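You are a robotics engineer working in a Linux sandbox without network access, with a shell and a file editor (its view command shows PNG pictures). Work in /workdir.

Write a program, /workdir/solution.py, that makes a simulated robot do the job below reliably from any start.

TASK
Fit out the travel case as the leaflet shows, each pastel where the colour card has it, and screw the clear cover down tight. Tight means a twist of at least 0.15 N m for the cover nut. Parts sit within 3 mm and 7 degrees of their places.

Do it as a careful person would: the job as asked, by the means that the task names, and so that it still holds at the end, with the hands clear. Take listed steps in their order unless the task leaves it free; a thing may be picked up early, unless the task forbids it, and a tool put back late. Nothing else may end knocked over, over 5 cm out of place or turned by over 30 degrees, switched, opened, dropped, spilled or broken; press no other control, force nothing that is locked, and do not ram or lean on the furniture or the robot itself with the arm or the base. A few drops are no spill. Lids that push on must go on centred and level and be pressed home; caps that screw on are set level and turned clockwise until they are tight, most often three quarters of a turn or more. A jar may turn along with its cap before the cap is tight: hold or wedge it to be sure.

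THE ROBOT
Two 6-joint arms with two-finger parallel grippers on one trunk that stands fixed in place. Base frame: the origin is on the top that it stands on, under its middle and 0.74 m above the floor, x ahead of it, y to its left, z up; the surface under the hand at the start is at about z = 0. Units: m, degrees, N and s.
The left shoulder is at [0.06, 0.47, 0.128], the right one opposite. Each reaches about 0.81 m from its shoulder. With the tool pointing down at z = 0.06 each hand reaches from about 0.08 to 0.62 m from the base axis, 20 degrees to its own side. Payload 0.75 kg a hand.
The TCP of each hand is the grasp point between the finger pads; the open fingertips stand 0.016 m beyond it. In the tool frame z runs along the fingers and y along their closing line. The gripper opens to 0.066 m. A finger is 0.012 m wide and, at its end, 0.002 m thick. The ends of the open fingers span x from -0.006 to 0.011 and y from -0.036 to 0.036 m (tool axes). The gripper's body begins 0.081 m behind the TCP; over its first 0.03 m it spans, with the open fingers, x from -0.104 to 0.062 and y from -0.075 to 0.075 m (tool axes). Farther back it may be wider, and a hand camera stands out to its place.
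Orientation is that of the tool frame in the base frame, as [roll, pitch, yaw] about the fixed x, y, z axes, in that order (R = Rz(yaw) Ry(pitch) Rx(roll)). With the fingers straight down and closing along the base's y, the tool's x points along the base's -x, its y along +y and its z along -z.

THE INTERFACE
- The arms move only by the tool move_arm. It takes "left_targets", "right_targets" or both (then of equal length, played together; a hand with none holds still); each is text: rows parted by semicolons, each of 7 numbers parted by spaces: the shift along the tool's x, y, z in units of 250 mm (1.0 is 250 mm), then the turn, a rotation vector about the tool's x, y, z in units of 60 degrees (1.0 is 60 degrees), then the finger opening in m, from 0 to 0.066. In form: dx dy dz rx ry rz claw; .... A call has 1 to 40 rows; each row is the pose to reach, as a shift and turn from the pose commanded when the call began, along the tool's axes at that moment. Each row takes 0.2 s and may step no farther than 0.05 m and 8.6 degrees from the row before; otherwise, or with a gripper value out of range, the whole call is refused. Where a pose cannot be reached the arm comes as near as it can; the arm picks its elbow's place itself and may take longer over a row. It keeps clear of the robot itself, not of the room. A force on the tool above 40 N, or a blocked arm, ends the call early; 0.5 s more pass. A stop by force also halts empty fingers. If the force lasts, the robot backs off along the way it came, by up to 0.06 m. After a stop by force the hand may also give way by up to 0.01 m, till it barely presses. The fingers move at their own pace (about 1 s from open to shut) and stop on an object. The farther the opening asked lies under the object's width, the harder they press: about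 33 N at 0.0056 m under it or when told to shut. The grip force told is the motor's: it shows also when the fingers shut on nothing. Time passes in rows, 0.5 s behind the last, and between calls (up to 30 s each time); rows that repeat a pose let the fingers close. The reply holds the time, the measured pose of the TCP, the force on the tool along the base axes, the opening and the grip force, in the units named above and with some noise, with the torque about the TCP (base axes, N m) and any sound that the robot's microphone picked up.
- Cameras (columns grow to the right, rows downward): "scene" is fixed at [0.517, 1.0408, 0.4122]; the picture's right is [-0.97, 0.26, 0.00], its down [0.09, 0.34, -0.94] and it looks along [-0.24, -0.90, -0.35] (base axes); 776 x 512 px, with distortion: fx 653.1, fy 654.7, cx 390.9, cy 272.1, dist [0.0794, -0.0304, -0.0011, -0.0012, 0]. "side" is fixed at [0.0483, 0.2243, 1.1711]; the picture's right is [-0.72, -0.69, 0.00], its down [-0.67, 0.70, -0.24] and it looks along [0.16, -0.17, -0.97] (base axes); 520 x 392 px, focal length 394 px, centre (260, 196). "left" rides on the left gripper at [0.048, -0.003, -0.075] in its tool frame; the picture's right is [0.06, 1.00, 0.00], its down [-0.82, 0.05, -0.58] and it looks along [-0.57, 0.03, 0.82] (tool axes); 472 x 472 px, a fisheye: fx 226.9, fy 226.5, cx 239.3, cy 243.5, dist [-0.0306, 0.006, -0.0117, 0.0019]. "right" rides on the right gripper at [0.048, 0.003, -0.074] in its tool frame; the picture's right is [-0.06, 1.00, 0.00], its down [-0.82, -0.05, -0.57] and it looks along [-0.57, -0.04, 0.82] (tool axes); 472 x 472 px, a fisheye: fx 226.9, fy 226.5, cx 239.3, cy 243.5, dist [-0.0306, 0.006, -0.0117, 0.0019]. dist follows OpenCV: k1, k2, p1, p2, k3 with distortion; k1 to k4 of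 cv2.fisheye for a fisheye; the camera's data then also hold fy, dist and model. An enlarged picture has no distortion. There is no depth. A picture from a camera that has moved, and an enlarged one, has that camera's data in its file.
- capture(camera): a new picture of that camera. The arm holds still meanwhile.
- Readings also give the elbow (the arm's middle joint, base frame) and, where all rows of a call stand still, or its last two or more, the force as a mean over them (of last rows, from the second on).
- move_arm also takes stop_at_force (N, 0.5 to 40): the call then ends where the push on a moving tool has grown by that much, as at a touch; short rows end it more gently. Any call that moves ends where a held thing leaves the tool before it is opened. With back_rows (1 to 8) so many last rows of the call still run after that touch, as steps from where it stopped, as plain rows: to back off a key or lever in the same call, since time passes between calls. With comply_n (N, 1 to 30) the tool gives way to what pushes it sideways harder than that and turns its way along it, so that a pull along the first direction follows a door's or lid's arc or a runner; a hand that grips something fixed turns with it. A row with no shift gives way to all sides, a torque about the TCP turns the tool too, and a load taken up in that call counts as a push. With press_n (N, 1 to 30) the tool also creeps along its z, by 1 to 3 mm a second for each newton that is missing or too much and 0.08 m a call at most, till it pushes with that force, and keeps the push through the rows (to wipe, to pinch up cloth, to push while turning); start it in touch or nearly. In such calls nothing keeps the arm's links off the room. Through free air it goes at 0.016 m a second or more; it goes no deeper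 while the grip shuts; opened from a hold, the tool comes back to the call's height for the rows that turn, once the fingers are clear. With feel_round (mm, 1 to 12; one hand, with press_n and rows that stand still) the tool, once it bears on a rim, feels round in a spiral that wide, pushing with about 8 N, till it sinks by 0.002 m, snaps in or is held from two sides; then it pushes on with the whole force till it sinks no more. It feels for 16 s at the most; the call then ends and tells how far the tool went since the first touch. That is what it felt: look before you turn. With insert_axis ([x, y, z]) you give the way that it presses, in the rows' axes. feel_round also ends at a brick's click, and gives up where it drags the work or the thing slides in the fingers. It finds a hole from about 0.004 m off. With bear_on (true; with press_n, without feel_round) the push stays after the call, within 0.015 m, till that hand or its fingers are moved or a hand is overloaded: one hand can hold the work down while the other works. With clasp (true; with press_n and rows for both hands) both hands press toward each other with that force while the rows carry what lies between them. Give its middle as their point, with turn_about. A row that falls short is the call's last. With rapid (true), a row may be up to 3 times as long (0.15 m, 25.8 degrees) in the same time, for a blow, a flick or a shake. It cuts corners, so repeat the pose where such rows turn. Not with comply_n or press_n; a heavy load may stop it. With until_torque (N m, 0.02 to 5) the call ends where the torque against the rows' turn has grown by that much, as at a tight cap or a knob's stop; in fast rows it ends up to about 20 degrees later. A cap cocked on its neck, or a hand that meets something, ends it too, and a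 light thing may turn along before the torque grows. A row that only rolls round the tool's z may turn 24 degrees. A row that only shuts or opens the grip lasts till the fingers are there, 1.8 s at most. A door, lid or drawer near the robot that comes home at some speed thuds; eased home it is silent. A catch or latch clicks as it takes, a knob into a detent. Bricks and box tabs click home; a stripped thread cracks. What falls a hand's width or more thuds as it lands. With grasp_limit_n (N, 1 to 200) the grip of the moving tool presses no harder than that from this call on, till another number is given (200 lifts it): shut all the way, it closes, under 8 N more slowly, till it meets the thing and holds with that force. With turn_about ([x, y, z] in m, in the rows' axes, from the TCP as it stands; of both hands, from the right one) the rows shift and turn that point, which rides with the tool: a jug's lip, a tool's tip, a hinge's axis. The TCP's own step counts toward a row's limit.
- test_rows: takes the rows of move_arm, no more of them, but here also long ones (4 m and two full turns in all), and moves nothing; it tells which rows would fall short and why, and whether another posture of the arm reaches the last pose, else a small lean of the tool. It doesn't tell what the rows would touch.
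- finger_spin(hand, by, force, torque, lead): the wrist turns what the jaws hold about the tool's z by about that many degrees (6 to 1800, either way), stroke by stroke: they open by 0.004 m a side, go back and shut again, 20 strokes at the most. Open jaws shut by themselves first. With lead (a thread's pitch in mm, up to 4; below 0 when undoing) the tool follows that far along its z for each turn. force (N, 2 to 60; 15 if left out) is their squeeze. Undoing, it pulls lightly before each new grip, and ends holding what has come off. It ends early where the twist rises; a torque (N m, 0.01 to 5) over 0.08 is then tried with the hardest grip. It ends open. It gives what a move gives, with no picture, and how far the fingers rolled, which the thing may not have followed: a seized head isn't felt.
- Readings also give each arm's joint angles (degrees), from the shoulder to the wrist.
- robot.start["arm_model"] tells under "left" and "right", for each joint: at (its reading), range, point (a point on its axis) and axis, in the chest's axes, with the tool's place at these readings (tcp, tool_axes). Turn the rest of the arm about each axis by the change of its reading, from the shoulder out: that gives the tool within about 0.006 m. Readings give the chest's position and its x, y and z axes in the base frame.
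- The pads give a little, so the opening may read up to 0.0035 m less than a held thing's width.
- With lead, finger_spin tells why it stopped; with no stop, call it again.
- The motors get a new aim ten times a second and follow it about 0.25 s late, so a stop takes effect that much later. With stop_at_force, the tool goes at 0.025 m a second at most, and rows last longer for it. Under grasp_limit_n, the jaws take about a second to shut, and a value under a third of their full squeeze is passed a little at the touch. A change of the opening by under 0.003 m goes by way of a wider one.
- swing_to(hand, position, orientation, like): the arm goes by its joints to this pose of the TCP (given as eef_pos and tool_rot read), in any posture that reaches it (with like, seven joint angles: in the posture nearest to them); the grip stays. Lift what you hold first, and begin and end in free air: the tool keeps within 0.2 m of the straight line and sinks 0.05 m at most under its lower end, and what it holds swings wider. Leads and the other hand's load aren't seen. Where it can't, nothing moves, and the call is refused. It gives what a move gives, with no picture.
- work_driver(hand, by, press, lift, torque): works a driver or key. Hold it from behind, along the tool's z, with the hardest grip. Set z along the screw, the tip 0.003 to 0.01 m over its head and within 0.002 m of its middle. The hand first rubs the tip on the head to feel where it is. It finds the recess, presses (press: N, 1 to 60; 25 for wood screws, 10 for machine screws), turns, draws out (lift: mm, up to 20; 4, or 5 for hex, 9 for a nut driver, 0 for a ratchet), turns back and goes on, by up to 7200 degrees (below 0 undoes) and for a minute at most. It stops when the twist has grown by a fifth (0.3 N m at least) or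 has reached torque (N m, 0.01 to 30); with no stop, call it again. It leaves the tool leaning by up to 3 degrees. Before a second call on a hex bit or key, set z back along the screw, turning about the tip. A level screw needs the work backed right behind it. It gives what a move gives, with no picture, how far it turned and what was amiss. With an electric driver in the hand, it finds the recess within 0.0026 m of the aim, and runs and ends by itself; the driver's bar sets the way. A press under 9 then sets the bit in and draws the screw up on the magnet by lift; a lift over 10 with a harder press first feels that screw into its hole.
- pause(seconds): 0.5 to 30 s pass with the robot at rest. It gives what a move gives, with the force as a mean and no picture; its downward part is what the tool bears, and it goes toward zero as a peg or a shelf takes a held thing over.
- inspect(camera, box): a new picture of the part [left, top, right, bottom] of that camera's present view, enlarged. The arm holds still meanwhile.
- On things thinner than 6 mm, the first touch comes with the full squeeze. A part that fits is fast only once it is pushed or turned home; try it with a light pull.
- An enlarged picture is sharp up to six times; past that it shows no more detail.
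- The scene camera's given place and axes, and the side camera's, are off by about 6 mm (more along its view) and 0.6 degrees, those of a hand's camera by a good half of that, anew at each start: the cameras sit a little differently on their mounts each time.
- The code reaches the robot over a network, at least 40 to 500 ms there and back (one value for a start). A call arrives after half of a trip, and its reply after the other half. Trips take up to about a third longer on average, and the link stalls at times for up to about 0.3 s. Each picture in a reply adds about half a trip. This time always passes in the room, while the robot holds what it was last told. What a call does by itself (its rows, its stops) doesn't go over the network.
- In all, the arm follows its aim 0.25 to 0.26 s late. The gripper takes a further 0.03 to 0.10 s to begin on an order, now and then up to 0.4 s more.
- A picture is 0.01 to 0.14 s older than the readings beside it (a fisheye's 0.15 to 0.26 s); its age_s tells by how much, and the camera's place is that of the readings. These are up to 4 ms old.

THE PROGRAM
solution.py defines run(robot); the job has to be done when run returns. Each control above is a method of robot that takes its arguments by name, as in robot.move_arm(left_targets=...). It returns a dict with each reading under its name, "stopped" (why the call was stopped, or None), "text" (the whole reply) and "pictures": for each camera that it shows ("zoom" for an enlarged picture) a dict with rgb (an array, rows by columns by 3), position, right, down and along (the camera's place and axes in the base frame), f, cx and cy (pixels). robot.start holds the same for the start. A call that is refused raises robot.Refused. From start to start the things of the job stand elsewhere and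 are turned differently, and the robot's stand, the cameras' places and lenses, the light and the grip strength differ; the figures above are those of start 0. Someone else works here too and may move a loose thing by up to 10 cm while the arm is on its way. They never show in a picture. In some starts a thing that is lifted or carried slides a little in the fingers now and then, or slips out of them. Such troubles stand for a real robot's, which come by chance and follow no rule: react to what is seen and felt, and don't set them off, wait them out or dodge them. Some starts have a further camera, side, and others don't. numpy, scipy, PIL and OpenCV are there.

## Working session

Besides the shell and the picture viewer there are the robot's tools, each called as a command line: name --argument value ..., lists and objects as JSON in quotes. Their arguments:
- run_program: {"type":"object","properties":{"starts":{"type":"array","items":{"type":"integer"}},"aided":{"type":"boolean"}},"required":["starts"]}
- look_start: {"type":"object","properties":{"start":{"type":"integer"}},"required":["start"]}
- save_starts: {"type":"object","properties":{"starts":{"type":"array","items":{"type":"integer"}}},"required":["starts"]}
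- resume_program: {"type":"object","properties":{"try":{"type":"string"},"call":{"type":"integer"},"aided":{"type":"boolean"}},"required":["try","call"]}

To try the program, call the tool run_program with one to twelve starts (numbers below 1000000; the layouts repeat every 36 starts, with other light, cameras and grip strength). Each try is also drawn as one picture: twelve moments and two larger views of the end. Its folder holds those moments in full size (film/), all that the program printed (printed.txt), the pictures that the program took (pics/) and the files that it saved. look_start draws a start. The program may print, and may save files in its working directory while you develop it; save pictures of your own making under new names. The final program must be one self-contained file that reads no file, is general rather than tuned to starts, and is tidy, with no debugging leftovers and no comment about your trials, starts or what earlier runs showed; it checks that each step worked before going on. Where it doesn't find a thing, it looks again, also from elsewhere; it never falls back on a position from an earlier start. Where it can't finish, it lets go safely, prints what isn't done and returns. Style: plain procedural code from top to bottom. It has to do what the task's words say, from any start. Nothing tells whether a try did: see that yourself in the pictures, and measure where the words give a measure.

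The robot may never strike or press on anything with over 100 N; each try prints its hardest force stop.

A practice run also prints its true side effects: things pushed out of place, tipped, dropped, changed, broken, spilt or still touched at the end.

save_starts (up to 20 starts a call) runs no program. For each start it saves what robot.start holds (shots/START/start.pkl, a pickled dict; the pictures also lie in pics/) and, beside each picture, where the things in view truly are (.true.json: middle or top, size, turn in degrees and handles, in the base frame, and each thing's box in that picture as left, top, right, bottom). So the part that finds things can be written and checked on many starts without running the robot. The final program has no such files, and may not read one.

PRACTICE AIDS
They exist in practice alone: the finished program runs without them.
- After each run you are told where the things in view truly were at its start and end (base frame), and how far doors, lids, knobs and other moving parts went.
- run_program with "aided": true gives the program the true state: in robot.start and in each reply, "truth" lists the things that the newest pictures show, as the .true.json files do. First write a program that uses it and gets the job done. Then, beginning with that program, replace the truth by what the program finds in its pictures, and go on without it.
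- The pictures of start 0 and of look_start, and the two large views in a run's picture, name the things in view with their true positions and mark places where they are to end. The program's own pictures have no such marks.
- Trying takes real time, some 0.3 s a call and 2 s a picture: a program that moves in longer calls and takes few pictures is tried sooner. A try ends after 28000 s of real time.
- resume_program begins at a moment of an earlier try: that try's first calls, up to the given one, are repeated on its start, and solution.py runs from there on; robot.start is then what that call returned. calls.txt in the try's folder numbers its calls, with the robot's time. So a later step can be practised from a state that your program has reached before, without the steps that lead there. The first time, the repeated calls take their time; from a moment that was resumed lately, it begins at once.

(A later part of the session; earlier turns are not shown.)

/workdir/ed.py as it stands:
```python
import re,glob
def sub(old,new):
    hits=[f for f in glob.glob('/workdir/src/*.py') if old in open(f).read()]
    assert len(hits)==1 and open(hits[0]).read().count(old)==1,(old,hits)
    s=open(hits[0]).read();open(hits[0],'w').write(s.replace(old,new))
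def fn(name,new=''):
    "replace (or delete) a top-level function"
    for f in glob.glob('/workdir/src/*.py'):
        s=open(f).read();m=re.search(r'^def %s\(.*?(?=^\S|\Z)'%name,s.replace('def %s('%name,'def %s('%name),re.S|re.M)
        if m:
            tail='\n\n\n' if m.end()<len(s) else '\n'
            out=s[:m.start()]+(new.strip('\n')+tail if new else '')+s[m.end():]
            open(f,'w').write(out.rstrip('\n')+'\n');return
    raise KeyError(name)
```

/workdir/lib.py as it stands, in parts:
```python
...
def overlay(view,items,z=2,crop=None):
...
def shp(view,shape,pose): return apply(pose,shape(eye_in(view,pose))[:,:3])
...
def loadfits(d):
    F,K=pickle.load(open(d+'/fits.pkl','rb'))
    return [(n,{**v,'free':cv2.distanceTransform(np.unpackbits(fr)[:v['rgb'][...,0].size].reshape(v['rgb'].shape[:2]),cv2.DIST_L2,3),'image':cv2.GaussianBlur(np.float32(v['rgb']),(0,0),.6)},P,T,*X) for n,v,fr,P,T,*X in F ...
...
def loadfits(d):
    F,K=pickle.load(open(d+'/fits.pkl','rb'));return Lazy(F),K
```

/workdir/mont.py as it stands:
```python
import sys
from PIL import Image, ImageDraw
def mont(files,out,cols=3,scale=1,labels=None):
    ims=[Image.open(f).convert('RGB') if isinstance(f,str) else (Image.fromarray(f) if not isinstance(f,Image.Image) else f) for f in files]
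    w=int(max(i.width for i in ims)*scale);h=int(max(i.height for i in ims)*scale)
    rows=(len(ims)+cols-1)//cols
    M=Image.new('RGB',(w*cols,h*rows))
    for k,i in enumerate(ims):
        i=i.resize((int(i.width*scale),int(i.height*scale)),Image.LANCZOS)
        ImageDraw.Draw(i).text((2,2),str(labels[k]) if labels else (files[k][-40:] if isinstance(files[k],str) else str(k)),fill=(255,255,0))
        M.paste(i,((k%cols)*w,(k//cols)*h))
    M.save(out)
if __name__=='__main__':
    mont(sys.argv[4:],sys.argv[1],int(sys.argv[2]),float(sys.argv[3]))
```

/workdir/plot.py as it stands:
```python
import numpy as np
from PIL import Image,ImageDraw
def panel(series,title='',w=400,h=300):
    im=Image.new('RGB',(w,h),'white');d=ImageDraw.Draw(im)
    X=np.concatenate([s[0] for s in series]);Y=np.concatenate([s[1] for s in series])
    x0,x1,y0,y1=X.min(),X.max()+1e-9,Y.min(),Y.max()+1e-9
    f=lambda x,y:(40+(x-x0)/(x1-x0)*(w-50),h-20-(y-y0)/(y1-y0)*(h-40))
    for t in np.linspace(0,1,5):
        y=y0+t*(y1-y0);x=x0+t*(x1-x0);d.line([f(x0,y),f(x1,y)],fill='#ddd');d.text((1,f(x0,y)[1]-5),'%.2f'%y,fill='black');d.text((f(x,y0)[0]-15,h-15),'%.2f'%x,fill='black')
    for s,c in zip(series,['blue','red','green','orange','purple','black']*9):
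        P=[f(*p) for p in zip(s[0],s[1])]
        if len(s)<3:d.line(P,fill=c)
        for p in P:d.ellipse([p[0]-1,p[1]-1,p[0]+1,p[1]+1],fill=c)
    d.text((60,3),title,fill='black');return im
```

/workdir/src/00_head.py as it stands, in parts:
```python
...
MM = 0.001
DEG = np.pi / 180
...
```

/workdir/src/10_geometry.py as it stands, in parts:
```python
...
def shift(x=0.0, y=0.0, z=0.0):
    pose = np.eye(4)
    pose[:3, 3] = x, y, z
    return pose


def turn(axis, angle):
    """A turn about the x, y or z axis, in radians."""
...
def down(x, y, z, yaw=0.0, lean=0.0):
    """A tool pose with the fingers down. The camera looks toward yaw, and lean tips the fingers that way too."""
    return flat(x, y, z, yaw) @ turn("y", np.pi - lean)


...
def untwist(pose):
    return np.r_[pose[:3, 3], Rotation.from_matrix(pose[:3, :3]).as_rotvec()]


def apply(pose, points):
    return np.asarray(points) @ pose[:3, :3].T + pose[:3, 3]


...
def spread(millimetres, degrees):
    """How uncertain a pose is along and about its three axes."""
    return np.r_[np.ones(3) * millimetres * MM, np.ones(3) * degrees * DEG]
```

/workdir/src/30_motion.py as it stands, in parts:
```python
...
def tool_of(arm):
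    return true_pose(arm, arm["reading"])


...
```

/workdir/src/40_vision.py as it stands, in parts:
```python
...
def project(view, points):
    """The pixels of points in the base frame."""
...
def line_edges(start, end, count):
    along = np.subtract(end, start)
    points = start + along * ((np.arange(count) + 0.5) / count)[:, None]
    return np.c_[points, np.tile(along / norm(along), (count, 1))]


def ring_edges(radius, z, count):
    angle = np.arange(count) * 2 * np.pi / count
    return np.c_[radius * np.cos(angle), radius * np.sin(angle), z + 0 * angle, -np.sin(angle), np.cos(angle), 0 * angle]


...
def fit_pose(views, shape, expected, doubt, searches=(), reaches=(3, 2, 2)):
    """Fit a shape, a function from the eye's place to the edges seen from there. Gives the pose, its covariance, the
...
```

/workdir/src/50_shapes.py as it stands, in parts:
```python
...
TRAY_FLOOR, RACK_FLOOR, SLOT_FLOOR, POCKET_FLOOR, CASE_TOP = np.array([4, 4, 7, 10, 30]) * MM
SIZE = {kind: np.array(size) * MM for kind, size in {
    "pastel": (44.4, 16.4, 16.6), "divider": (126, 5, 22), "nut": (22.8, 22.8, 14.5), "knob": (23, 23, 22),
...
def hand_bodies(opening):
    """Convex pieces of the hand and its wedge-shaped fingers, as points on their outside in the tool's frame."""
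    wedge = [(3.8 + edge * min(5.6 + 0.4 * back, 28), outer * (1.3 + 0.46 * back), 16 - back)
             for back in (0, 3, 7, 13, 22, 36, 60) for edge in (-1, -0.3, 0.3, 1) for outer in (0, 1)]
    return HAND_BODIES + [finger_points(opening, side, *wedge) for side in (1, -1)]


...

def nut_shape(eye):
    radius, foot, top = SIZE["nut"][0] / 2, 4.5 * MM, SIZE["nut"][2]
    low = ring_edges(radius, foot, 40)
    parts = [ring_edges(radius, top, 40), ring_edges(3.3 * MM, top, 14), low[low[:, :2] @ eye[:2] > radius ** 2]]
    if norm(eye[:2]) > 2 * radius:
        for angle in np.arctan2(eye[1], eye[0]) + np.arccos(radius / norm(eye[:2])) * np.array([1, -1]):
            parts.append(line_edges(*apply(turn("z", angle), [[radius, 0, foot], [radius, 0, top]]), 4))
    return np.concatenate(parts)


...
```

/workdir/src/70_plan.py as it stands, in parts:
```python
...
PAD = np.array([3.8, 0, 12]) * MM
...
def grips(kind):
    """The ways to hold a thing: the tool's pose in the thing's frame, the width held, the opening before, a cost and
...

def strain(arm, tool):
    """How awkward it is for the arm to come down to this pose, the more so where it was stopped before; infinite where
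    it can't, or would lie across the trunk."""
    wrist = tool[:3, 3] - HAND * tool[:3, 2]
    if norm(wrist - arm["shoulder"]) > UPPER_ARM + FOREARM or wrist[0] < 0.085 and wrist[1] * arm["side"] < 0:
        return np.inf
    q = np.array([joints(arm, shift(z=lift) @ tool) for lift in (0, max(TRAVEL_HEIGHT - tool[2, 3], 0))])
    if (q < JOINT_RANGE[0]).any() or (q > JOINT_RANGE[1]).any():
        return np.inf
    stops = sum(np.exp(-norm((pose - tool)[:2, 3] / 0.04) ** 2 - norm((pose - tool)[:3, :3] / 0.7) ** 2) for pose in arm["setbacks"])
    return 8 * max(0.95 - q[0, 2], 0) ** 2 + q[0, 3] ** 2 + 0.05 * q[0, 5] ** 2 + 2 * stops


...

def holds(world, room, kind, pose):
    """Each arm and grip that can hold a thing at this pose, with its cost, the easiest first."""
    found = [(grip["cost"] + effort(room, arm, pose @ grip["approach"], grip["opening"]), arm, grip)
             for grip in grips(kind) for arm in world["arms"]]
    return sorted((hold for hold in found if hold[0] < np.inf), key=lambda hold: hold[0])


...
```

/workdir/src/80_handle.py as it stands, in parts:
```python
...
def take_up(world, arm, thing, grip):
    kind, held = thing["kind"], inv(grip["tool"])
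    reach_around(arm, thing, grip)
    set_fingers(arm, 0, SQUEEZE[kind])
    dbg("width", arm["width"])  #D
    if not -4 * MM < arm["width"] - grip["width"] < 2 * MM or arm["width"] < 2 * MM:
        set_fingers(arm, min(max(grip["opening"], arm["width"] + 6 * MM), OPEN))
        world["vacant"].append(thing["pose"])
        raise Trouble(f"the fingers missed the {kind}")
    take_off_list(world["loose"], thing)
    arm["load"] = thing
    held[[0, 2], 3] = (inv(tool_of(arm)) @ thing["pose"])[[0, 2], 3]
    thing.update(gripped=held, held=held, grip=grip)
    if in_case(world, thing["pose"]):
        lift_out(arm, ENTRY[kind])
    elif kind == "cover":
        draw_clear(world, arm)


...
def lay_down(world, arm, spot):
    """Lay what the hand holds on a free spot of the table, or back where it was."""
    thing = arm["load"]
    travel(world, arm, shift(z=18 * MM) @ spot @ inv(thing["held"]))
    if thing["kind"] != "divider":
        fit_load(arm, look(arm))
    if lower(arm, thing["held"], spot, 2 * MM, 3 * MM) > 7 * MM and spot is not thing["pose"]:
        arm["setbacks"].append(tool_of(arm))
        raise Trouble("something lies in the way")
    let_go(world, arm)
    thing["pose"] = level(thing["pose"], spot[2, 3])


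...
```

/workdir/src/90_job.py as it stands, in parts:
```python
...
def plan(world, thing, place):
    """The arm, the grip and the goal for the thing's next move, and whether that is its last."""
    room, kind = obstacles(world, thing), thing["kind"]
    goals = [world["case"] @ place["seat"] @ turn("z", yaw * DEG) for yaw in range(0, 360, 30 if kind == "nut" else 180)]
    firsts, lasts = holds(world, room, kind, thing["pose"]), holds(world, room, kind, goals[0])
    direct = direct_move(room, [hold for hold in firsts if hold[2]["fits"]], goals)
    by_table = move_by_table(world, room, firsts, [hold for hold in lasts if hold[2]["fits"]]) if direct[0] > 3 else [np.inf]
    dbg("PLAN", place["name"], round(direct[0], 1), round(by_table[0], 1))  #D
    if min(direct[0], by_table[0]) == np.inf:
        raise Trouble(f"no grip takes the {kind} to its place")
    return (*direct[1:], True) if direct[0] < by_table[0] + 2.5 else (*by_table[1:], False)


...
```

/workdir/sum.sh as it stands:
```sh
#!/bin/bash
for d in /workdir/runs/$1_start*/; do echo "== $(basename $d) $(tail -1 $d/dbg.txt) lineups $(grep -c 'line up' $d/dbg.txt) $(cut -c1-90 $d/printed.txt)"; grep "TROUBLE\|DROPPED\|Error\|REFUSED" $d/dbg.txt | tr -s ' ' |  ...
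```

```bash
cd /workdir; ./sum.sh 042; grep -h "LEFT divider" runs/042*/dbg.txt | awk '{printf "%s ",$NF}'; echo; grep "PLAN nut" -A900 runs/042_start35790/dbg.txt | grep -v "follow\|lower\|travel" | tr -s ' ' | cut -c1-130
```

```text
== 042_start23075 963 real time 1953 cpu 76 lineups 18 
== 042_start27373 966 real time 1860 cpu 77 lineups 18 
== 042_start30024 934 real time 2019 cpu 76 lineups 18 
== 042_start30749 1081 real time 2095 cpu 85 lineups 19 
531 TROUBLE dropped in insert 0.0019502095921520586
537 TROUBLE not seated
547 TROUBLE the fingers don't get around the pastel
== 042_start31474 820 real time 1564 cpu 73 lineups 18 
== 042_start32199 939 real time 1734 cpu 71 lineups 20 
129 TROUBLE not seated
== 042_start32924 889 real time 1605 cpu 73 lineups 18 
== 042_start33649 886 real time 1847 cpu 74 lineups 18 
== 042_start34374 979 real time 2107 cpu 81 lineups 21 
303 TROUBLE the pastel does not go home
== 042_start35065 991 real time 2044 cpu 85 lineups 21 
230 TROUBLE the pastel is not where it was
== 042_start35790 1133 real time 2549 cpu 76 lineups 18 Not done for certain: nut 2 is on its stud, but may not be tight.
153 TROUBLE dropped in insert 0.0008288540505660548
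701 TROUBLE the nut slipped out of the fingers
701 DROPPED [499.22 -74.23 68.47] [500.85 -74.1 -0.64] 0.0
== 042_start36515 869 real time 1842 cpu 78 lineups 18 
-0.2 -0.2 -0.8 -0.3 0.9 1.0 1.9 -0.1 -0.4 0.1 -0.1 -0.2 1.5 -0.3 -0.1 0.1 5.7 -0.5 -0.4 0.8 -0.3 -0.1 -0.1 -0.2 0.5 0.1 0.1 -0.1 10.5 -0.3 -0.1 -0.3 -0.1 -1.2 1.7 0.0 -0.3 
584 PLAN nut 1 0.1 inf
586 fit#134 nut 0 1.77 [-0.25 -0.03 -0.1 -0.02 -0.01 0.13]
586 colour [0.59 0.45 0.15]
595 width 0.0225
598 fit#135 case 349 0.78 [ 0.04 -0.26 -0.55 -0.04 -0.4 0.19]
599 fit#136 held nut 60 0.63 [-0.17 0.25 -0.33 0.63 0.58 -0. ]
599 line up [ 1.64 1.02 28.72 0.5 0.88 -0.27]
611 LEFT nut 7.2
613 stroke [381.58 144.4 58.4 ] 0.0225 0.09 3.7
618 stroke [383.27 144.01 56.92] 0.0225 0.09 0.2
622 stroke [383.16 144.02 56.22] 0.0225 0.1 0.6
627 stroke [382.3 144.47 55.96] 0.0225 0.09 0.7
633 stroke [382.41 144.34 57.34] 0.023 0.09 1.1
637 stroke [384.14 143.59 56.39] 0.0227 0.08 0.2
641 stroke [383.67 143.89 55.44] 0.0225 0.04 0.5
646 STOPPED stopped in row 27 (left hand): the torque grew by the amount asked; the commanded pose is now the measured one
646 stroke [382.4 144.88 56.06] 0.0225 -0.12 0.8
662 TWISTS 22.3 0.2 57.2 [ 5.09 -1.33] 0.04 [0.15 0.17 0.2 0.21 0.21 0.16 0.07]
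673 TWISTS 23.4 0.21 57.2 [-4.86 -1.27] 0.04 [0.2 0.21 0.21 0.08 0.08]
681 TWISTS 22.4 0.26 56.7 [-2.93 -0. ] 0.04 [0.1 0.28 0.27 0.26]
688 fit#137 seated nut[0.81, 0.81] 160 0.81 [ 1.15 -0.86 1.14 0.45 -0.31 0.02]
688 fit#138 seated nut[0.81, 0.81] 160 0.81 [ 1.15 -0.86 1.14 0.45 -0.31 0.02]
688 SEAT nut 0.81 [ 1.15 -0.86 1.14 0.45 -0.31 0.02]
688 PLAN nut 2 inf 1.0
691 fit#139 nut 0 1.69 [-0.41 0.39 0.09 0.04 -0.02 1.09]
691 colour [0.77 0.61 0.22]
700 width 0.0227
701 STOPPED stopped in row 9 (right hand): the held thing left the tool; the commanded pose is now the measured one
701 TROUBLE the nut slipped out of the fingers
701 DROPPED [499.22 -74.23 68.47] [500.85 -74.1 -0.64] 0.0
736 STOCK missing [] [('nut', 1.42)] 1
736 PLAN nut 2 inf 1.0
738 fit#140 nut 0 1.49 [-0.18 -0.25 -0.49 -0.01 0.01 -0.4 ]
738 colour [0.69 0.54 0.19]
746 width 0.0225
750 fit#141 held nut 64 0.78 [ 1.21 0.67 -2.26 0.13 -0.24 0.01]
757 PLAN nut 2 0.3 inf
759 fit#142 nut 0 1.35 [-0.27 -0.03 -0.45 -0. 0.01 -0.21]
759 colour [0.61 0.47 0.16]
768 width 0.0225
771 fit#143 case 343 0.65 [ 0.51 -0.45 1.18 0.75 -0.35 0.23]
772 fit#144 held nut 66 0.68 [ 0.18 0.15 -4.94 -1.68 2.87 0. ]
772 line up [ 0.4 -1.97 24.83 -1.7 2.41 -0.1 ]
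783 LEFT nut 9.0
785 stroke [ 384.22 -132.92 64.8 ] 0.0225 0.04 -0.8
792 stroke [ 384.36 -132.99 54.43] 0.0225 0.09 3.2
797 stroke [ 385.34 -133.25 57.68] 0.0227 0.05 2.3
801 stroke [ 385.38 -131.8 57.1 ] 0.0225 0.09 2.2
805 stroke [ 385.45 -132.95 56.98] 0.023 0.0 2.0
809 stroke [ 385.07 -131.4 56.71] 0.0227 0.06 0.4
813 stroke [ 385.68 -131.41 56.61] 0.0225 0.1 1.3
817 stroke [ 385.37 -132.19 56.49] 0.0227 0.05 -0.3
821 stroke [ 385.58 -131.33 55.99] 0.023 0.1 0.4
825 stroke [ 384.82 -130.34 55.24] 0.0225 0.03 1.8
844 TWISTS 22.6 0.02 57.7 [ 1.87 -2.45] 0.06 [ 0.02 0. -0. -0. 0.06 -0.03 0.03 0. 0.02 -0.03]
848 stroke [ 385.75 -132.14 56.29] 0.0225 0.09 3.4
864 TWISTS 23.2 -0.01 58.4 [ 3.01 -0.33] 0.08 [-0.03 -0. 0.03 -0.06 -0.06 -0.02 -0.01 -0.03 -0.03 -0.04]
868 stroke [ 385.05 -131.97 57.51] 0.0225 0.08 0.1
884 TWISTS 22.8 0.02 57.2 [ 2.7 -0.88] 0.06 [ 0.02 -0.01 -0.04 -0.04 -0. -0. -0.01 0.02 0.03 0. ]
891 fit#145 seated nut[0.76, 0.46] 159 0.76 [-0.06 -0.67 -3.11 0.08 0.67 -0. ]
891 fit#146 seated nut[0.76, 0.46] 159 0.76 [-0.06 -0.67 -3.11 0.08 0.67 -0. ]
891 SEAT nut 0.76 [-0.06 -0.67 -3.11 0.08 0.67 -0. ]
901 stroke [ 383.02 -131.6 55.08] 0.0225 0.08 2.4
906 stroke [ 384.82 -132.12 56.85] 0.0225 0.09 1.2
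913 stroke [ 385.52 -131.88 57.57] 0.0227 0.05 1.0
920 stroke [ 385.61 -130.39 58.08] 0.023 0.07 0.3
925 stroke [ 384.29 -131.91 56.83] 0.0225 0.06 0.5
929 stroke [ 383.17 -133.46 57.14] 0.0225 0.04 -0.3
933 stroke [ 382.9 -131.88 57.89] 0.023 0.07 -0.1
937 stroke [ 382.82 -130.94 57.89] 0.0225 0.1 -0.3
941 stroke [ 383.79 -131.76 57.93] 0.0225 0.05 2.2
945 stroke [ 383.69 -131.66 57.93] 0.023 0.03 1.3
962 TWISTS 22.4 0.04 57.4 [ 1.46 -1.22] 0.04 [ 0.01 0.01 0.04 0. 0.02 0.02 0.04 -0.02 0.02 0.04]
966 stroke [ 383.17 -131.27 57.41] 0.023 0.05 -1.0
982 TWISTS 23.3 0.04 57.2 [ 1.15 -1.51] 0.05 [ 0.06 -0.02 0.04 0.04 0.04 0.03 0.02 0.02 -0.01 0.05]
987 stroke [ 385.02 -131.99 56.66] 0.023 0.05 1.8
1008 TWISTS 22.6 0.02 59.2 [2.65 0.85] 0.06 [-0.01 -0.04 0.02 -0.01 0.06 -0. 0. 0.02 0.03 -0. ]
1016 fit#147 seated nut[0.71, 0.65] 159 0.71 [ 1.34 0.18 -3.07 -0.23 0.88 -0. ]
1016 fit#148 seated nut[0.71, 0.65] 159 0.71 [ 1.34 0.18 -3.07 -0.23 0.88 -0. ]
1016 SEAT nut 0.71 [ 1.34 0.18 -3.07 -0.23 0.88 -0. ]
1025 stroke [ 382.58 -130.24 56.85] 0.0225 0.07 0.6
1030 stroke [ 384.84 -129.46 57.79] 0.0225 0.05 1.5
1034 stroke [ 385.34 -129.85 57.28] 0.0225 0.06 2.4
1038 stroke [ 385.23 -131.49 56.97] 0.0227 0.04 2.2
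1042 stroke [ 384.93 -129.76 57.06] 0.0225 0.06 0.3
1046 stroke [ 385.17 -129.23 56.72] 0.0225 0.06 0.3
1050 stroke [ 385.34 -129.67 56.06] 0.0225 0.05 0.8
1054 stroke [ 385.46 -129.4 55.26] 0.0225 0.12 0.6
1060 stroke [ 385.5 -129.54 56.93] 0.0225 0.04 0.4
1064 stroke [ 385.42 -128.76 56.85] 0.0225 0.07 0.2
1080 TWISTS 22.8 0.0 58.1 [ 2.55 -3.01] 0.07 [ 0.06 0. -0.01 0.01 0. 0. -0.04 0. -0.03 -0.03]
1084 stroke [ 385.9 -130.09 57.05] 0.0225 0.06 3.4
1103 TWISTS 22.9 0.02 58.9 [ 1.62 -0.66] 0.06 [-0. 0. 0.02 0.02 -0. 0.02 0.03 0.05 -0.04 0. ]
1107 stroke [ 385.13 -131.24 56.86] 0.0225 0.05 0.5
1124 TWISTS 23.2 -0.01 58.5 [2.37 0.65] 0.08 [-0.03 0.01 -0.04 -0.05 -0.03 -0.01 -0.01 0. -0.08 -0.01]
1132 fit#149 seated nut[0.77, 0.43] 159 0.77 [ 1.66 0.51 -3.19 -0.45 0.76 -0.03]
1132 fit#150 seated nut[0.77, 0.43] 159 0.77 [ 1.66 0.51 -3.19 -0.45 0.76 -0.03]
1132 SEAT nut 0.77 [ 1.66 0.51 -3.19 -0.45 0.76 -0.03]
1133 real time 2549 cpu 76
```

```bash
cd /workdir && cat > t63.py <<'E'
from lib import *
F,K=loadfits('runs/042_start35790');T=[]
for i in (134,136,138,139,140,141,142,144,146,150):
    n,v,P,pose,ex=F[i];c=apply(pose,[0,0,.008]);s=norm(project(v,np.array([c+[0,.02,0]]))-project(v,np.array([c])));z=130/s
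    u=project(v,np.array([c]))[0];M=np.array([[z,0,150-z*u[0]],[0,z,150-z*u[1]]]);im=cv2.warpAffine(v['rgb'],M,(300,300),flags=cv2.INTER_CUBIC);cv2.putText(im,'%d %s'%(i,n[:10]),(3,14),0,.5,(255,0,0));T.append(im)
cv2.imwrite('o.png',np.vstack([np.hstack(T[:5]),np.hstack(T[5:])])[...,::-1])
E
python3 t63.py
```

```text
(no output)
```

View /workdir/o.png

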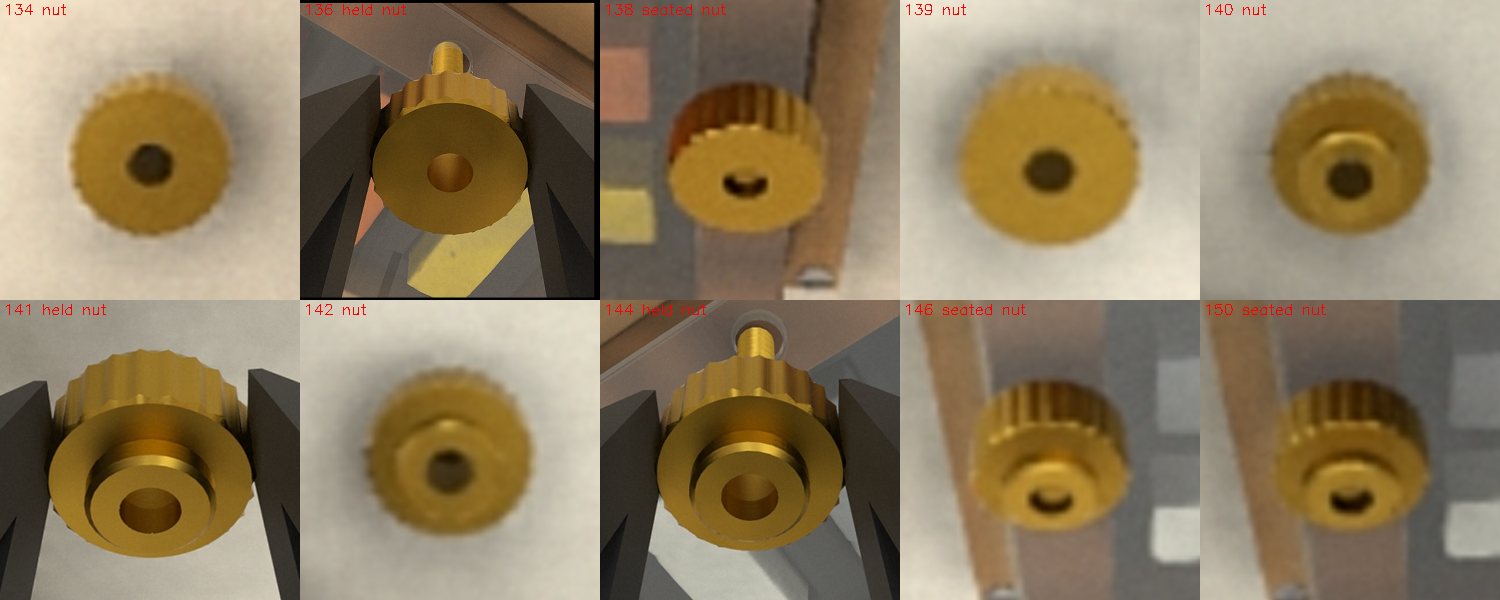

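```bash
cd /workdir && for d in runs/02[3569]_start*/ runs/03[389]_start*/ runs/04*_start*/; do [ -f $d/dbg.txt ] && awk -v d=$(basename $d) '/PLAN/{p=$3} /width/{w=$1} /line up/{l=$1} /DROPPED|dropped in insert/{ $2=""; print d,p,"calls since grip",$1-w,(l>w?"after lineup":""),substr($0,5,62)}' $d/dbg.txt; done | tr -s ' '; ls -d runs/02[3569]_start*/ runs/03[389]_start*/ runs/04*_start*/ | wc -l; for s in 30749; do grep -B22 -A45 "dropped in insert" runs/042_start$s/dbg.txt | grep -v "follow\|travel" | tr -s ' ' | cut -c1-110; done
```

```text
023_start11 pastel calls since grip 1 the pastel slipped out of the fingers [513.24 51.06 61.8 ] [5
023_start11 the calls since grip 1 the cover slipped out of the fingers [311.5 529.67 19.55] [29
023_start13 nut calls since grip 1 the nut slipped out of the fingers [152.68 237.27 64.04] [150
023_start4 pastel calls since grip 1 the pastel slipped out of the fingers [ 585.18 -259.24 59.84]
023_start7 pastel calls since grip 1 the pastel slipped out of the fingers [548.19 -68.89 60.5 ] [
025_start4 pastel calls since grip 3 [303.6 109.51 62.9 ] [303.69 109.06 13.8 ] 0.0
026_start22 pastel calls since grip 1 [113.96 -26.3 66.62] [115.01 -25.04 -0.36] 0.0
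029_start42 pastel calls since grip 1 [ 266.47 -399.38 60.81] [ 264.91 -399.6 2.35] 0.0203
029_start42 the calls since grip 2 [301.32 277.09 66.2 ] [302.79 275.25 0.41] 0.0062
033_start67 divider calls since grip 1 [149.45 145.64 56.47] [147.42 147.28 4.68] 0.0
039_start1008 pastel calls since grip 12 after lineup [416.94 64.04 13.8 ] [ 495.07 -106.13 -0.35] 0.0
040_start1008 pastel calls since grip 1 [560.27 11.79 55.88] [560.97 11.72 0.75] 0.0077
040_start15141 the calls since grip 2 dropped in insert 0.3091032002203607
040_start15141 the calls since grip 2 [362.76 409.19 68.95] [363.63 408.2 0.26] 0.0
040_start17304 nut calls since grip 1 dropped in insert 0.27808582043737107
040_start17304 nut calls since grip 1 [104.01 226.35 72.05] [104.19 224.17 0.13] 0.0
041_start28820 nut calls since grip 5 [240.89 -25.15 11.25] [145.11 141.92 -0.67] 0.0
042_start30749 pastel calls since grip 2 dropped in insert 0.0019502095921520586
042_start35790 divider calls since grip 15 after lineup dropped in insert 0.0008288540505660548
042_start35790 nut calls since grip 1 [499.22 -74.23 68.47] [500.85 -74.1 -0.64] 0.0
118
518 fit#106 case 601 0.91 [ 0.68 -0.65 0.08 0.08 -0.16 -0.03]
518 fit#107 seated pastel[0.97, 0.62] 118 0.97 [ 0.73 -0.14 0.27 -0.26 -0.14 -0.75]
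518 fit#108 seated pastel[0.97, 0.62] 118 0.97 [ 0.73 -0.14 0.27 -0.26 -0.14 -0.75]
518 SEAT pastel 0.97 [ 0.73 -0.14 0.27 -0.26 -0.14 -0.75]
518 PLAN pastel 3 of bay 3 2.9 inf
520 fit#109 pastel 0 1.67 [-0.06 0.06 -0.09 0.02 0.02 -0.35]
520 colour [0.27 0.83 0.86]
521 lower [ 1.3 -3.26 -24.31] -0.18 2.16 14.3 HB 1.3
522 lower [ 0.38 -0.81 -18.33] -0.4 1.41 8.3 HB 1.4
523 lower [ 0.16 -0.32 -15.54] -0.24 1.74 5.5 HB 1.4
524 lower [ 0.33 -0.42 -11.56] -0.17 2.03 1.6 HB 1.4
525 lower [ 0.4 -0.48 -7.17] -0.25 1.96 -2.8 HB 1.6
526 lower [ 0.28 0.16 -2.99] -0.23 2.03 -7.0 HB 1.2
527 lower [ 0.58 0.72 -1.49] -0.18 2.03 -8.5 HB 0.6
528 lower [-0.42 1.37 0.81] 0.46 0.47 -10.8 HB 0.9
529 width 0.016
531 STOPPED stopped in row 21 (right hand): the held thing left the tool; the commanded pose is now the measur
531 TROUBLE dropped in insert 0.0019502095921520586
537 fit#110 case 435 0.88 [ 0.82 -0.55 0.08 -0.01 0.3 -0.15]
537 fit#111 case 576 0.87 [ 0.41 -0.85 -0.22 0.08 -0.09 -0.06]
537 fit#112 seated pastel[0.35, 0.49] 141 0.49 [ 4.41 -0.64 3.77 -0.12 -8.84 0.27]
537 fit#113 seated pastel[0.35, 0.49] 141 0.49 [ 4.41 -0.64 3.77 -0.12 -8.84 0.27]
537 SEAT pastel 0.49 [ 4.41 -0.64 3.77 -0.12 -8.84 0.27]
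537 TROUBLE not seated
537 PLAN pastel 3 of bay 3 0.8 inf
540 lower [ -0.89 -0.66 -22.14] 0.0 1.83 12.1 HB 0.7
541 lower [ -0.73 -0.84 -17.52] -0.09 2.1 7.5 HB 0.8
542 lower [ -1.35 0.03 -15.91] -0.09 3.97 5.9 HB 1.8
543 lower [ -2.28 0.38 -15.36] -0.23 11.22 5.4 HB 3.6
544 lower [ -1.4 0.11 -15.77] -0.2 5.65 5.8 HB 5.1
545 lower [ -1.72 0.24 -15.55] -0.24 9.79 5.5 HB 6.4
546 lower [ -0.74 0.08 -15.35] -0.2 6.71 5.4 HB 7.1
547 lower [ -1.19 0.27 -15.13] -0.35 10.11 5.1 HB 7.9
547 TROUBLE the fingers don't get around the pastel
581 cover score 705 151
581 STOCK missing [] [('nut', 2.05), ('cover', 1.96), ('nut', 1.92)] 9
581 PLAN pastel 3 of bay 3 1.2 inf
```

```bash
cd /workdir && cp -r src old/src_run042 && cat src/40_vision.py src/10_geometry.py; sed -n 1,26p dev.py | cut -c1-220
```

```text
# ---------------------------------------------------------------- fitting known shapes to pictures
# A view is a picture with its lens, its camera pose and, as "free", each pixel's distance from what hides the scene.
# Edges are rows of a point and its direction. Boxes are rows of x, x, y, y, z, z and a number for the material.

def project(view, points):
    """The pixels of points in the base frame."""
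    x, y, z = np.moveaxis(apply(inv(view["camera"]), points), -1, 0)
    if view.get("model") == "fisheye":
        radius = np.hypot(x, y) + 1e-12
        angle = np.minimum(np.arctan2(radius, z), 1.45)
        scale = angle * np.polyval([*view["dist"][::-1], 1], angle ** 2) / radius
    else:
        scale = 1 / np.maximum(z, 1e-3)
    return np.stack([view["f"] * x * scale + view["cx"], view.get("fy", view["f"]) * y * scale + view["cy"]], -1) - 0.5


def sample(image, pixels, method=cv2.INTER_LINEAR):
    grid = np.float32(pixels).reshape(len(pixels), -1, 2)
    return cv2.remap(image, grid, None, method).reshape(pixels.shape[:-1] + image.shape[2:])


def masked(view, bodies):
    """The view without what lies behind these convex bodies, each given by points on its edges."""
    free = np.uint8(view["free"] > 0)
    for points in bodies:
        pixels = project(view, points)
        cv2.fillConvexPoly(free, cv2.convexHull(np.int32(np.clip(pixels, -2e4, 2e4).round())), 0)
    return {**view, "free": cv2.distanceTransform(free, cv2.DIST_L2, 3)}


def line_edges(start, end, count):
    along = np.subtract(end, start)
    points = start + along * ((np.arange(count) + 0.5) / count)[:, None]
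    return np.c_[points, np.tile(along / norm(along), (count, 1))]


def ring_edges(radius, z, count):
    angle = np.arange(count) * 2 * np.pi / count
    return np.c_[radius * np.cos(angle), radius * np.sin(angle), z + 0 * angle, -np.sin(angle), np.cos(angle), 0 * angle]


def box_edges(boxes, step, least=1):
    """The ridges of a body built of boxes, and the seams between its materials, lifted just off the surface."""
    low, high, material = boxes[:, 0:6:2], boxes[:, 1:6:2], boxes[:, 6]
    found = []
    for box, axis, first, second in itertools.product(boxes[material > 0], range(3), (0, 1), (0, 1)):
        start, end = (box[np.roll([side, first, second], axis) + [0, 2, 4]] for side in (0, 1))
        edges = line_edges(start, end, max(least, round(norm(end - start) / step)))
        around = np.roll([[0, 1, 1], [0, 1, -1], [0, -1, -1], [0, -1, 1]], axis, 1) * 1e-6
        probes = edges[:, None, None, :3] + around[:, None]
        inside = ((probes > low) & (probes < high)).all(3)
        solid = inside.any(2)
        kinds = np.ma.array(material[inside.argmax(2)], mask=~solid)
        keep = (solid.sum(1) == 1) | (solid.sum(1) < 4) & np.ma.filled(kinds.min(1) != kinds.max(1), False)
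        edges[:, :3] += ~solid @ around
        found.append(edges[keep])
    return np.concatenate(found)


def unhidden(edges, boxes, eye, pose=np.eye(4)):
    """The edges that no box hides from the eye. The pose is that of their frame in the boxes' frame."""
    points = apply(pose, edges[:, None, :3])
    ray = apply(pose, eye) - points + 1e-12
    near, far = (boxes[:, 0:6:2] - points) / ray, (boxes[:, 1:6:2] - points) / ray
    enter, leave = np.minimum(near, far).max(2), np.maximum(near, far).min(2)
    return edges[~((enter < leave) & (leave > 0) & (enter < 1)).any(1)]


def eye_in(view, pose):
    return (inv(pose) @ view["camera"])[:3, 3]


def edge_profiles(view, edges, pose, reach):
    """For each edge point in sight, the colour gradient across the edge at every half pixel within reach, and
    how far the edge moves across itself as the pose changes."""
    pixels = project(view, apply(pose, edges[:, :3]))
    seen = sample(view["free"], pixels) > 2.5 if len(edges) else np.zeros(0, bool)
    if seen.sum() < 6:
        return np.zeros((0, 4 * reach + 1, 3)), np.zeros((0, 6))
    points, along, pixels = edges[seen, :3], edges[seen, 3:], pixels[seen]
    moved = (project(view, apply(pose, points[:, None] + 1e-5 * np.eye(3))) - pixels[:, None]) / 1e-5
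    tangent = np.einsum("nk,nkj->nj", along, moved)
    tangent /= norm(tangent, axis=1)[:, None] + 1e-9
    normal = tangent[:, ::-1] * [-1, 1]
    by_shift = np.einsum("nkj,nj->nk", moved, normal)
    across = pixels[:, None] + normal[:, None] * np.arange(-reach - 0.5, reach + 0.6, 0.5)[:, None]
    colours = sum(sample(view["image"], across + side * tangent[:, None], cv2.INTER_CUBIC) for side in (-1.2, 0, 1.2)) / 3
    gradient = (colours[:, 2:] - colours[:, :-2]) * (sample(view["free"], across)[:, 1:-1, None] > 1.5)
    return gradient, np.c_[by_shift, np.cross(points, by_shift)]


def search_pose(views, shape, pose, doubt, reach):
    """The pose, within about the doubt, that lays most edges of the shape on edges of the pictures."""
    profiles = [edge_profiles(view, shape(eye_in(view, pose)), pose, reach) for view in views]
    gradient, jacobian = (np.concatenate(part) for part in zip(*profiles))
    if not len(gradient):
        return pose
    skip = len(gradient) // 500 + 1
    strength, jacobian = norm(gradient[::skip], axis=2), jacobian[::skip] * doubt * 2
    strength = np.sqrt(strength + 4)
    strength -= strength.mean(1)[:, None]
    random = np.random.default_rng(0)
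    stiffness = jacobian.T @ jacobian / len(jacobian)
    best = np.zeros((1, 6))
    for width in np.geomspace(1.5 * reach, 1, 6):
        scatter = inv(np.eye(6) + stiffness / width ** 2 * 3)
        tries = np.r_[best, best[random.integers(len(best), size=1200)] + random.multivariate_normal(np.zeros(6), scatter, 1200)]
        smooth = np.pad(ndimage.gaussian_filter1d(strength, width / 3, axis=1, mode="constant"), ((0, 0), (1, 1)))
        index = np.clip(np.rint(tries @ jacobian.T).astype(int) + 2 * reach + 1, 0, 4 * reach + 2)
        score = smooth[np.arange(len(smooth)), index].mean(1) - 0.01 * (tries ** 2).sum(1)
        best = tries[np.argsort(-score)[:40]]
    return pose @ twist(best[0] * doubt)


def fit_pose(views, shape, expected, doubt, searches=(), reaches=(3, 2, 2)):
    """Fit a shape, a function from the eye's place to the edges seen from there. Gives the pose, its covariance, the
    number of edge points in sight and the share of them that the pictures confirm."""
    pose = expected
    for reach in searches:
        pose = search_pose(views, shape, pose, doubt, reach)
    shapes = [shape(eye_in(view, pose)) for view in views]
    for reach in reaches:
        profiles = [edge_profiles(view, edges, pose, reach) for view, edges in zip(views, shapes)]
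        gradient, jacobian = (np.concatenate(part) for part in zip(*profiles))
        strength = norm(gradient, axis=2)
        before, here, after = strength[:, :-2], strength[:, 1:-1], strength[:, 2:]
        places = np.arange(-reach + 0.5, reach, 0.5)
        peaks = here * (here > before) * (here >= after)
        pick = np.arange(len(peaks)), (peaks * np.exp(-(places / reach) ** 2)).argmax(1)
        offset = (places + 0.25 * (before - after) / np.minimum(before - 2 * here + after, -1e-6))[pick]
        trust = np.clip((peaks[pick] - 1.5) / 8, 0, 1)
        offset = np.where(trust > 0, offset, reach)
        strayed, step = untwist(inv(expected) @ pose), np.zeros(6)
        for _ in range(6):
            weight = trust / (1 + ((offset - jacobian @ step) / (reach / 4)) ** 2)
            covariance = inv(jacobian.T @ (jacobian * weight[:, None]) + np.diag(doubt ** -2))
            step = covariance @ (jacobian.T @ (weight * offset) - strayed / doubt ** 2)
        pose = pose @ twist(step)
    confirmed = (abs(offset - jacobian @ step) < 0.7) * np.minimum(4 * trust, 1)
    return {"pose": pose, "covariance": covariance, "count": len(offset), "share": confirmed.sum() / max(len(offset), 1)}
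# ---------------------------------------------------------------- geometry

def shift(x=0.0, y=0.0, z=0.0):
    pose = np.eye(4)
    pose[:3, 3] = x, y, z
    return pose


def turn(axis, angle):
    """A turn about the x, y or z axis, in radians."""
    i, j = {"x": (1, 2), "y": (2, 0), "z": (0, 1)}[axis]
    pose = np.eye(4)
    pose[i, i] = pose[j, j] = np.cos(angle)
    pose[j, i] = np.sin(angle)
    pose[i, j] = -pose[j, i]
    return pose


def flat(x, y, z=0.0, yaw=0.0):
    return shift(x, y, z) @ turn("z", yaw)


def down(x, y, z, yaw=0.0, lean=0.0):
    """A tool pose with the fingers down. The camera looks toward yaw, and lean tips the fingers that way too."""
    return flat(x, y, z, yaw) @ turn("y", np.pi - lean)


def twist(six):
    pose = shift(*six[:3])
    pose[:3, :3] = cv2.Rodrigues(np.array(six[3:6], float))[0]
    return pose


def untwist(pose):
    return np.r_[pose[:3, 3], Rotation.from_matrix(pose[:3, :3]).as_rotvec()]


def apply(pose, points):
    return np.asarray(points) @ pose[:3, :3].T + pose[:3, 3]


def yaw_of(pose):
    return np.arctan2(pose[1, 0], pose[0, 0])


def level(pose, z):
    return flat(pose[0, 3], pose[1, 3], z, yaw_of(pose))


def apart(a, b):
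    """The level distance between two poses."""
    return norm(a[:2, 3] - b[:2, 3])


def spread(millimetres, degrees):
    """How uncertain a pose is along and about its three axes."""
    return np.r_[np.ones(3) * millimetres * MM, np.ones(3) * degrees * DEG]


import pickle, time, traceback
LOG=[];TXT=[];FITS=[];KEEP={}
np.set_printoptions(precision=2,suppress=True,linewidth=200)
U=np.array([1e3]*3+[180/np.pi]*3)
def dbg(*a): TXT.append('%d '%(len(LOG)-1)+' '.join(str(x) for x in a))
def dbg_fit(name,views,shape,fit,expected):
    dbg('fit#%d'%len(FITS),name,fit['count'],round(fit['share'],2),untwist(inv(expected)@fit['pose'])*U)
    v=views[-1]
    FITS.append((name,{k:x for k,x in v.items() if k in('rgb','f','fy','cx','cy','dist','model','camera','tool')},np.packbits(v['free']>0),apply(fit['pose'],shape(eye_in(v,fit['pose']))[:,:3]).astype(np.float32),fit['pos
class Spy:
    def __init__(s,r): s.r=r;s.start=r.start;s.Refused=r.Refused;LOG.append(('start',{},r.start))
    def __getattr__(s,n):
        def f(**k):
            try: x=getattr(s.r,n)(**k)
            except s.Refused as e: LOG.append((n,k,str(e)));dbg('REFUSED',n,e);raise
            LOG.append((n,k,{a:b for a,b in x.items() if a!='pictures'}))
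            if x.get('stopped'): dbg('STOPPED',x['stopped'])
            for a in x:
                if 'sound' in a or 'hear' in a: dbg('SOUND',a,x[a])
            return x
        return f
_run=run
_ts=take_stock
def slim(v): return {**{k:x for k,x in v.items() if k not in('image','free','field','arm')},'hand':v['arm']['name']}
```

```bash
cd /workdir && sed -n 1,48p src/55_calibration.py; cat exp5.py | head -40
```

```text
# ---------------------------------------------------------------- views and calibration

def posed(view):
    """The view with its camera placed by the arm's present calibration, and with the fingers masked."""
    arm = view["arm"]
    tool = true_pose(arm, view["reading"])
    view = {**view, "tool": tool, "camera": tool @ camera_mount(arm) @ view["aim"], "free": view["field"]}
    return masked(view, [apply(tool, body) for body in finger_bodies(view["opening"])])


def new_view(arm, picture, aim=np.eye(4)):
    rgb = np.ascontiguousarray(picture["rgb"])
    rows, columns = np.indices(rgb.shape[:2])
    field = np.pad(np.ones_like(rows)[1:-1, 1:-1], 1) > 0
    if picture.get("model") == "fisheye":
        field &= (np.hypot(columns - picture["cx"], rows - picture["cy"]) < 1.04 * picture["f"]) & (rows < 0.87 * len(rgb))
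    return posed({**picture, "rgb": rgb, "image": cv2.GaussianBlur(np.float32(rgb), (0, 0), 0.6), "field": field,
                  "arm": arm, "reading": arm["reading"], "opening": arm["width"], "aim": aim})


def look(arm):
    return new_view(arm, arm["robot"].capture(camera=arm["name"])["pictures"][arm["name"]])


def look_closely(view, point, radius):
    """An enlarged view of what lies within the radius of a point, while the arm still stands as for the view."""
    arm, size = view["arm"], len(view["rgb"])
    half = int(np.clip(view["f"] * radius / norm(point - view["camera"][:3, 3]), 30, 150))
    x, y = (int(value) for value in np.clip(project(view, point), half, size - 1 - half))
    picture = arm["robot"].inspect(camera=arm["name"], box=[x - half, y - half, x + half, y + half])["pictures"]["zoom"]
    wide, narrow = (Rotation.from_matrix(np.c_[shot["right"], shot["down"], shot["along"]]) for shot in (view, picture))
    return new_view(arm, picture, twist([0, 0, 0, *(wide.inv() * narrow).as_rotvec()]))


def from_above(view, xs, ys, z):
    """The picture laid out on a level grid (rows along x, columns along y), and where it shows the grid."""
    points = np.stack(np.broadcast_arrays(xs[:, None], ys[None], z), -1)
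    pixels = project(view, points)
    return sample(view["image"], pixels), sample(view["free"], pixels) > 2


def calibrate_mount(arm, views):
    """Find where the camera sits on the hand, from the outline of the open fingers."""
    view = {**views[0], "image": np.mean([view["image"] for view in views], 0), "camera": arm["mount"], "free": views[0]["field"]}
    fit = fit_pose([masked(view, [])], lambda eye: finger_edges(view["opening"]), np.eye(4), spread(4, 0.4), (30, 8))
    arm["mount"] = inv(fit["pose"]) @ arm["mount"]


_fr=find_tray;_n=[0]
def find_tray(world,views):
    _n[0]+=1
    if _n[0]==1: raise Trouble('test')
    return _fr(world,views)
def fill(world,place):
    if place['name']!='divider 1': return
    def show(): dbg('LOOSE',[(p['name'][:3],[np.round(t['pose'][:2,3]/MM).astype(int).tolist() for t in choices(world,p)]) for p in world['to do'][3:-1]])
    show()
    for c in LOOKOUT_CHANGES: take_stock(world,look_around(world,c));show()
```

```bash
cd /workdir && python3 - <<'E'
from ed import *
fn('nut_shape','''
def cylinder_edges(eye, radius, foot, top):
    parts = []
    for z, facing in ((top, eye[2] > top), (foot, eye[2] < foot)):
        ring = ring_edges(radius, z, 40)
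        parts.append(ring[facing | (ring[:, :2] @ eye[:2] > radius ** 2)])
    if norm(eye[:2]) > 2 * radius:
        for angle in np.arctan2(eye[1], eye[0]) + np.arccos(radius / norm(eye[:2])) * np.array([1, -1]):
            parts.append(line_edges(*apply(turn("z", angle), [[radius, 0, foot], [radius, 0, top]]), 4))
    return np.concatenate(parts)


def nut_shape(eye):
    """The nut's body, its collar unless that is hidden under it, and the near end of its bore."""
    radius, top = SIZE["nut"][0] / 2, SIZE["nut"][2]
    collar = [cylinder_edges(eye, COLLAR_RADIUS, 0, COLLAR_HEIGHT)] if eye[2] < top else []
    bore = [ring_edges(3.3 * MM, top * (eye[2] > 0), 14)] if abs(eye[2]) > 0.3 * norm(eye) else []
    return np.concatenate([cylinder_edges(eye, radius, COLLAR_HEIGHT, top), *collar, *bore])


def tipped(tilt):
    """The pose of a nut that has tipped over by so many degrees about y, from the floor under its middle."""
    radius, _, half = SIZE["nut"] / 2
    rims = np.array([[COLLAR_RADIUS, half], [radius, half - COLLAR_HEIGHT], [radius, -half]])
    return shift(z=(rims @ [np.sin(tilt * DEG), np.cos(tilt * DEG)]).max()) @ turn("y", tilt * DEG) @ shift(z=-half)
''')
sub('''SIZE = {kind''','''COLLAR_RADIUS, COLLAR_HEIGHT = 7 * MM, 4.5 * MM
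SIZE = {kind''')
sub('''    held[[0, 2], 3] = (inv(tool_of(arm)) @ thing["pose"])[[0, 2], 3]''','''    held[[0, 2], 3] += (inv(tool_of(arm)) @ thing["pose"] - inv(grip["approach"]))[[0, 2], 3]''')
sub('''    if thing["kind"] != "divider":
        fit_load''','''    if thing["kind"] != "divider" and not thing.get("tilt"):
        fit_load''')
sub('''def holds(world, room, kind, pose):
    """Each arm and grip that can hold a thing at this pose, with its cost, the easiest first."""''','''def holds(world, room, options, pose):
    """Each arm and each of these grips that can hold a thing at this pose, with its cost, the easiest first."""''')
sub('''             for grip in grips(kind) for arm in world["arms"]]''','''             for grip in options for arm in world["arms"]]''')
sub('''    firsts, lasts = holds(world, room, kind, thing["pose"]), holds(world, room, kind, goals[0])
''','''    firsts = holds(world, room, righting_grips(thing["tilt"]) if thing.get("tilt") else grips(kind), thing["pose"])
    lasts = holds(world, room, grips(kind), goals[0])
''')
sub('''def strain(arm, tool):''','''def righting_grips(tilt):
    """The ways to hold a nut that has tipped over. The hand takes it leaning one way and lays it down leaning the other,
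    which turns it back by a step. Where there is no room for that, it first moves it as it lies."""
    found, width = [], SIZE["nut"][0]
    ways = [(180, 45, 75), (180, 40, 75), (0, -30, 75), (0, -35, 75)] + [(yaw, lean, 0) for yaw in (0, 180) for lean in (0, 25)]
    for spin, (yaw, lean, step) in itertools.product(range(0, 360, 30) if tilt == 180 else [0], ways):
        approach = down(0, 0, (8.5 if tilt == 180 else 11) * MM, yaw * DEG, lean * DEG) @ shift(*-PAD)
        found.append({"tool": tipped(max(tilt - step, 0)) @ inv(tipped(tilt)) @ approach, "approach": turn("z", spin * DEG) @ approach,
                      "width": width, "opening": width + 11 * MM, "cost": 0 if step else 12, "fits": False})
    return found


def strain(arm, tool):''')
E
cat > t64.py <<'E'
from lib import *
for t in (0,46,90,105,180): print(t,tipped(t)[:3,3]*1e3)
for t in (90,180,46):
    for g in righting_grips(t)[:5]: print(t,[round(float(np.degrees(np.arcsin(-g[k][2,0])))) for k in ('approach','tool')],[np.round([apply(g[k],b)[:,2].min()*1e3 for b in hand_bodies(.034)[:5]],1) for k in ('approach','tool')])
F,K=loadfits('runs/042_start35790');T=[]
for i in (141,144):
    n,v,P,pose,ex=F[i]
    for r in (6.6,7,7.4):
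        import lib;lib.COLLAR_RADIUS=r*MM
        f=fit_pose([v],nut_shape,ex@tipped(180),spread(2.5,3),(48,14,5));print(i,r,f['share'],untwist(inv(ex@tipped(180))@f['pose'])*U)
        T.append(cv2.resize(overlay(v,[shp(v,nut_shape,f['pose'])+np.array([dx,dy,0])*6e-5 for dx in (0,1) for dy in (0,1)],1),(480,480),interpolation=cv2.INTER_AREA))
cv2.imwrite('o.png',np.vstack([np.hstack(T[:3]),np.hstack(T[3:])])[...,::-1]);print(v['rgb'].shape)
E
python3 t64.py
```

```text
0 [0. 0. 0.]
46 [-5.22  0.    5.07]
90 [-7.25  0.   11.4 ]
105 [-7.    0.   14.76]
180 [-0.   0.  14.5]
90 [45, -30] [array([ 52.6, 103.5,  19.3,  89.3,   4.2]), array([ 67.3,  27.5,  88.4, 112.3,   2.4])]
90 [40, -35] [array([ 59.9, 106.4,  27.7,  99.7,   4.3]), array([ 60.2,  14.2,  87.2, 102.8,   2.2])]
90 [-30, 45] [array([ 69.5,  29.8,  90.7, 114.6,   4.7]), array([ 50.3, 101.2,  17.1,  87.1,   1.9])]
90 [-35, 40] [array([ 62.5,  16.5,  89.5, 105.1,   4.5]), array([ 57.6, 104.1,  25.4,  97.4,   2. ])]
90 [0, 0] [array([101., 103.,  85., 153.,   7.]), array([101., 103.,  85., 153.,   7.])]
180 [45, -30] [array([ 50.1, 101. ,  16.8,  86.8,   1.7]), array([ 71.8,  32. ,  92.9, 116.8,   6.9])]
180 [40, -35] [array([ 57.4, 103.9,  25.2,  97.2,   1.8]), array([ 64.7,  18.7,  91.7, 107.3,   6.7])]
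180 [-30, 45] [array([ 67. ,  27.3,  88.2, 112.1,   2.2]), array([ 54.8, 105.7,  21.6,  91.6,   6.4])]
180 [-35, 40] [array([ 60. ,  14. ,  87. , 102.6,   2. ]), array([ 62.1, 108.6,  29.9, 101.9,   6.5])]
180 [0, 0] [array([ 98.5, 100.5,  82.5, 150.5,   4.5]), array([ 98.5, 100.5,  82.5, 150.5,   4.5])]
46 [45, -1] [array([ 52.6, 103.5,  19.3,  89.3,   4.2]), array([ 97.2,  97.7,  82.4, 149.2,   3.8])]
46 [40, -6] [array([ 59.9, 106.4,  27.7,  99.7,   4.3]), array([ 93.3,  86.6,  84.7, 145. ,   3.3])]
46 [-30, 16] [array([ 69.5,  29.8,  90.7, 114.6,   4.7]), array([ 85.8, 107. ,  61.9, 135.8,   2.5])]
46 [-35, 11] [array([ 62.5,  16.5,  89.5, 105.1,   4.5]), array([ 90.3, 105.6,  68.6, 141.3,   2.9])]
46 [0, 0] [array([101., 103.,  85., 153.,   7.]), array([101., 103.,  85., 153.,   7.])]
141 6.6 0.5059002 [-1.29  0.73 -1.69 -0.86 -1.43 -0.52]
141 7 0.48540497 [-1.19  0.61 -2.2  -0.23 -0.11 -0.88]
141 7.4 0.38803843 [-1.08  0.6  -1.67 -1.37 -2.61 -1.53]
144 6.6 0.508325 [-1.51  0.87  1.53  0.66  1.49 -0.29]
144 7 0.46548924 [-1.07  0.67  0.24  1.99  3.17 -0.11]
144 7.4 0.3771835 [-1.91  1.06  2.25 -1.71 -4.95 -0.07]
(472, 472, 3)
```

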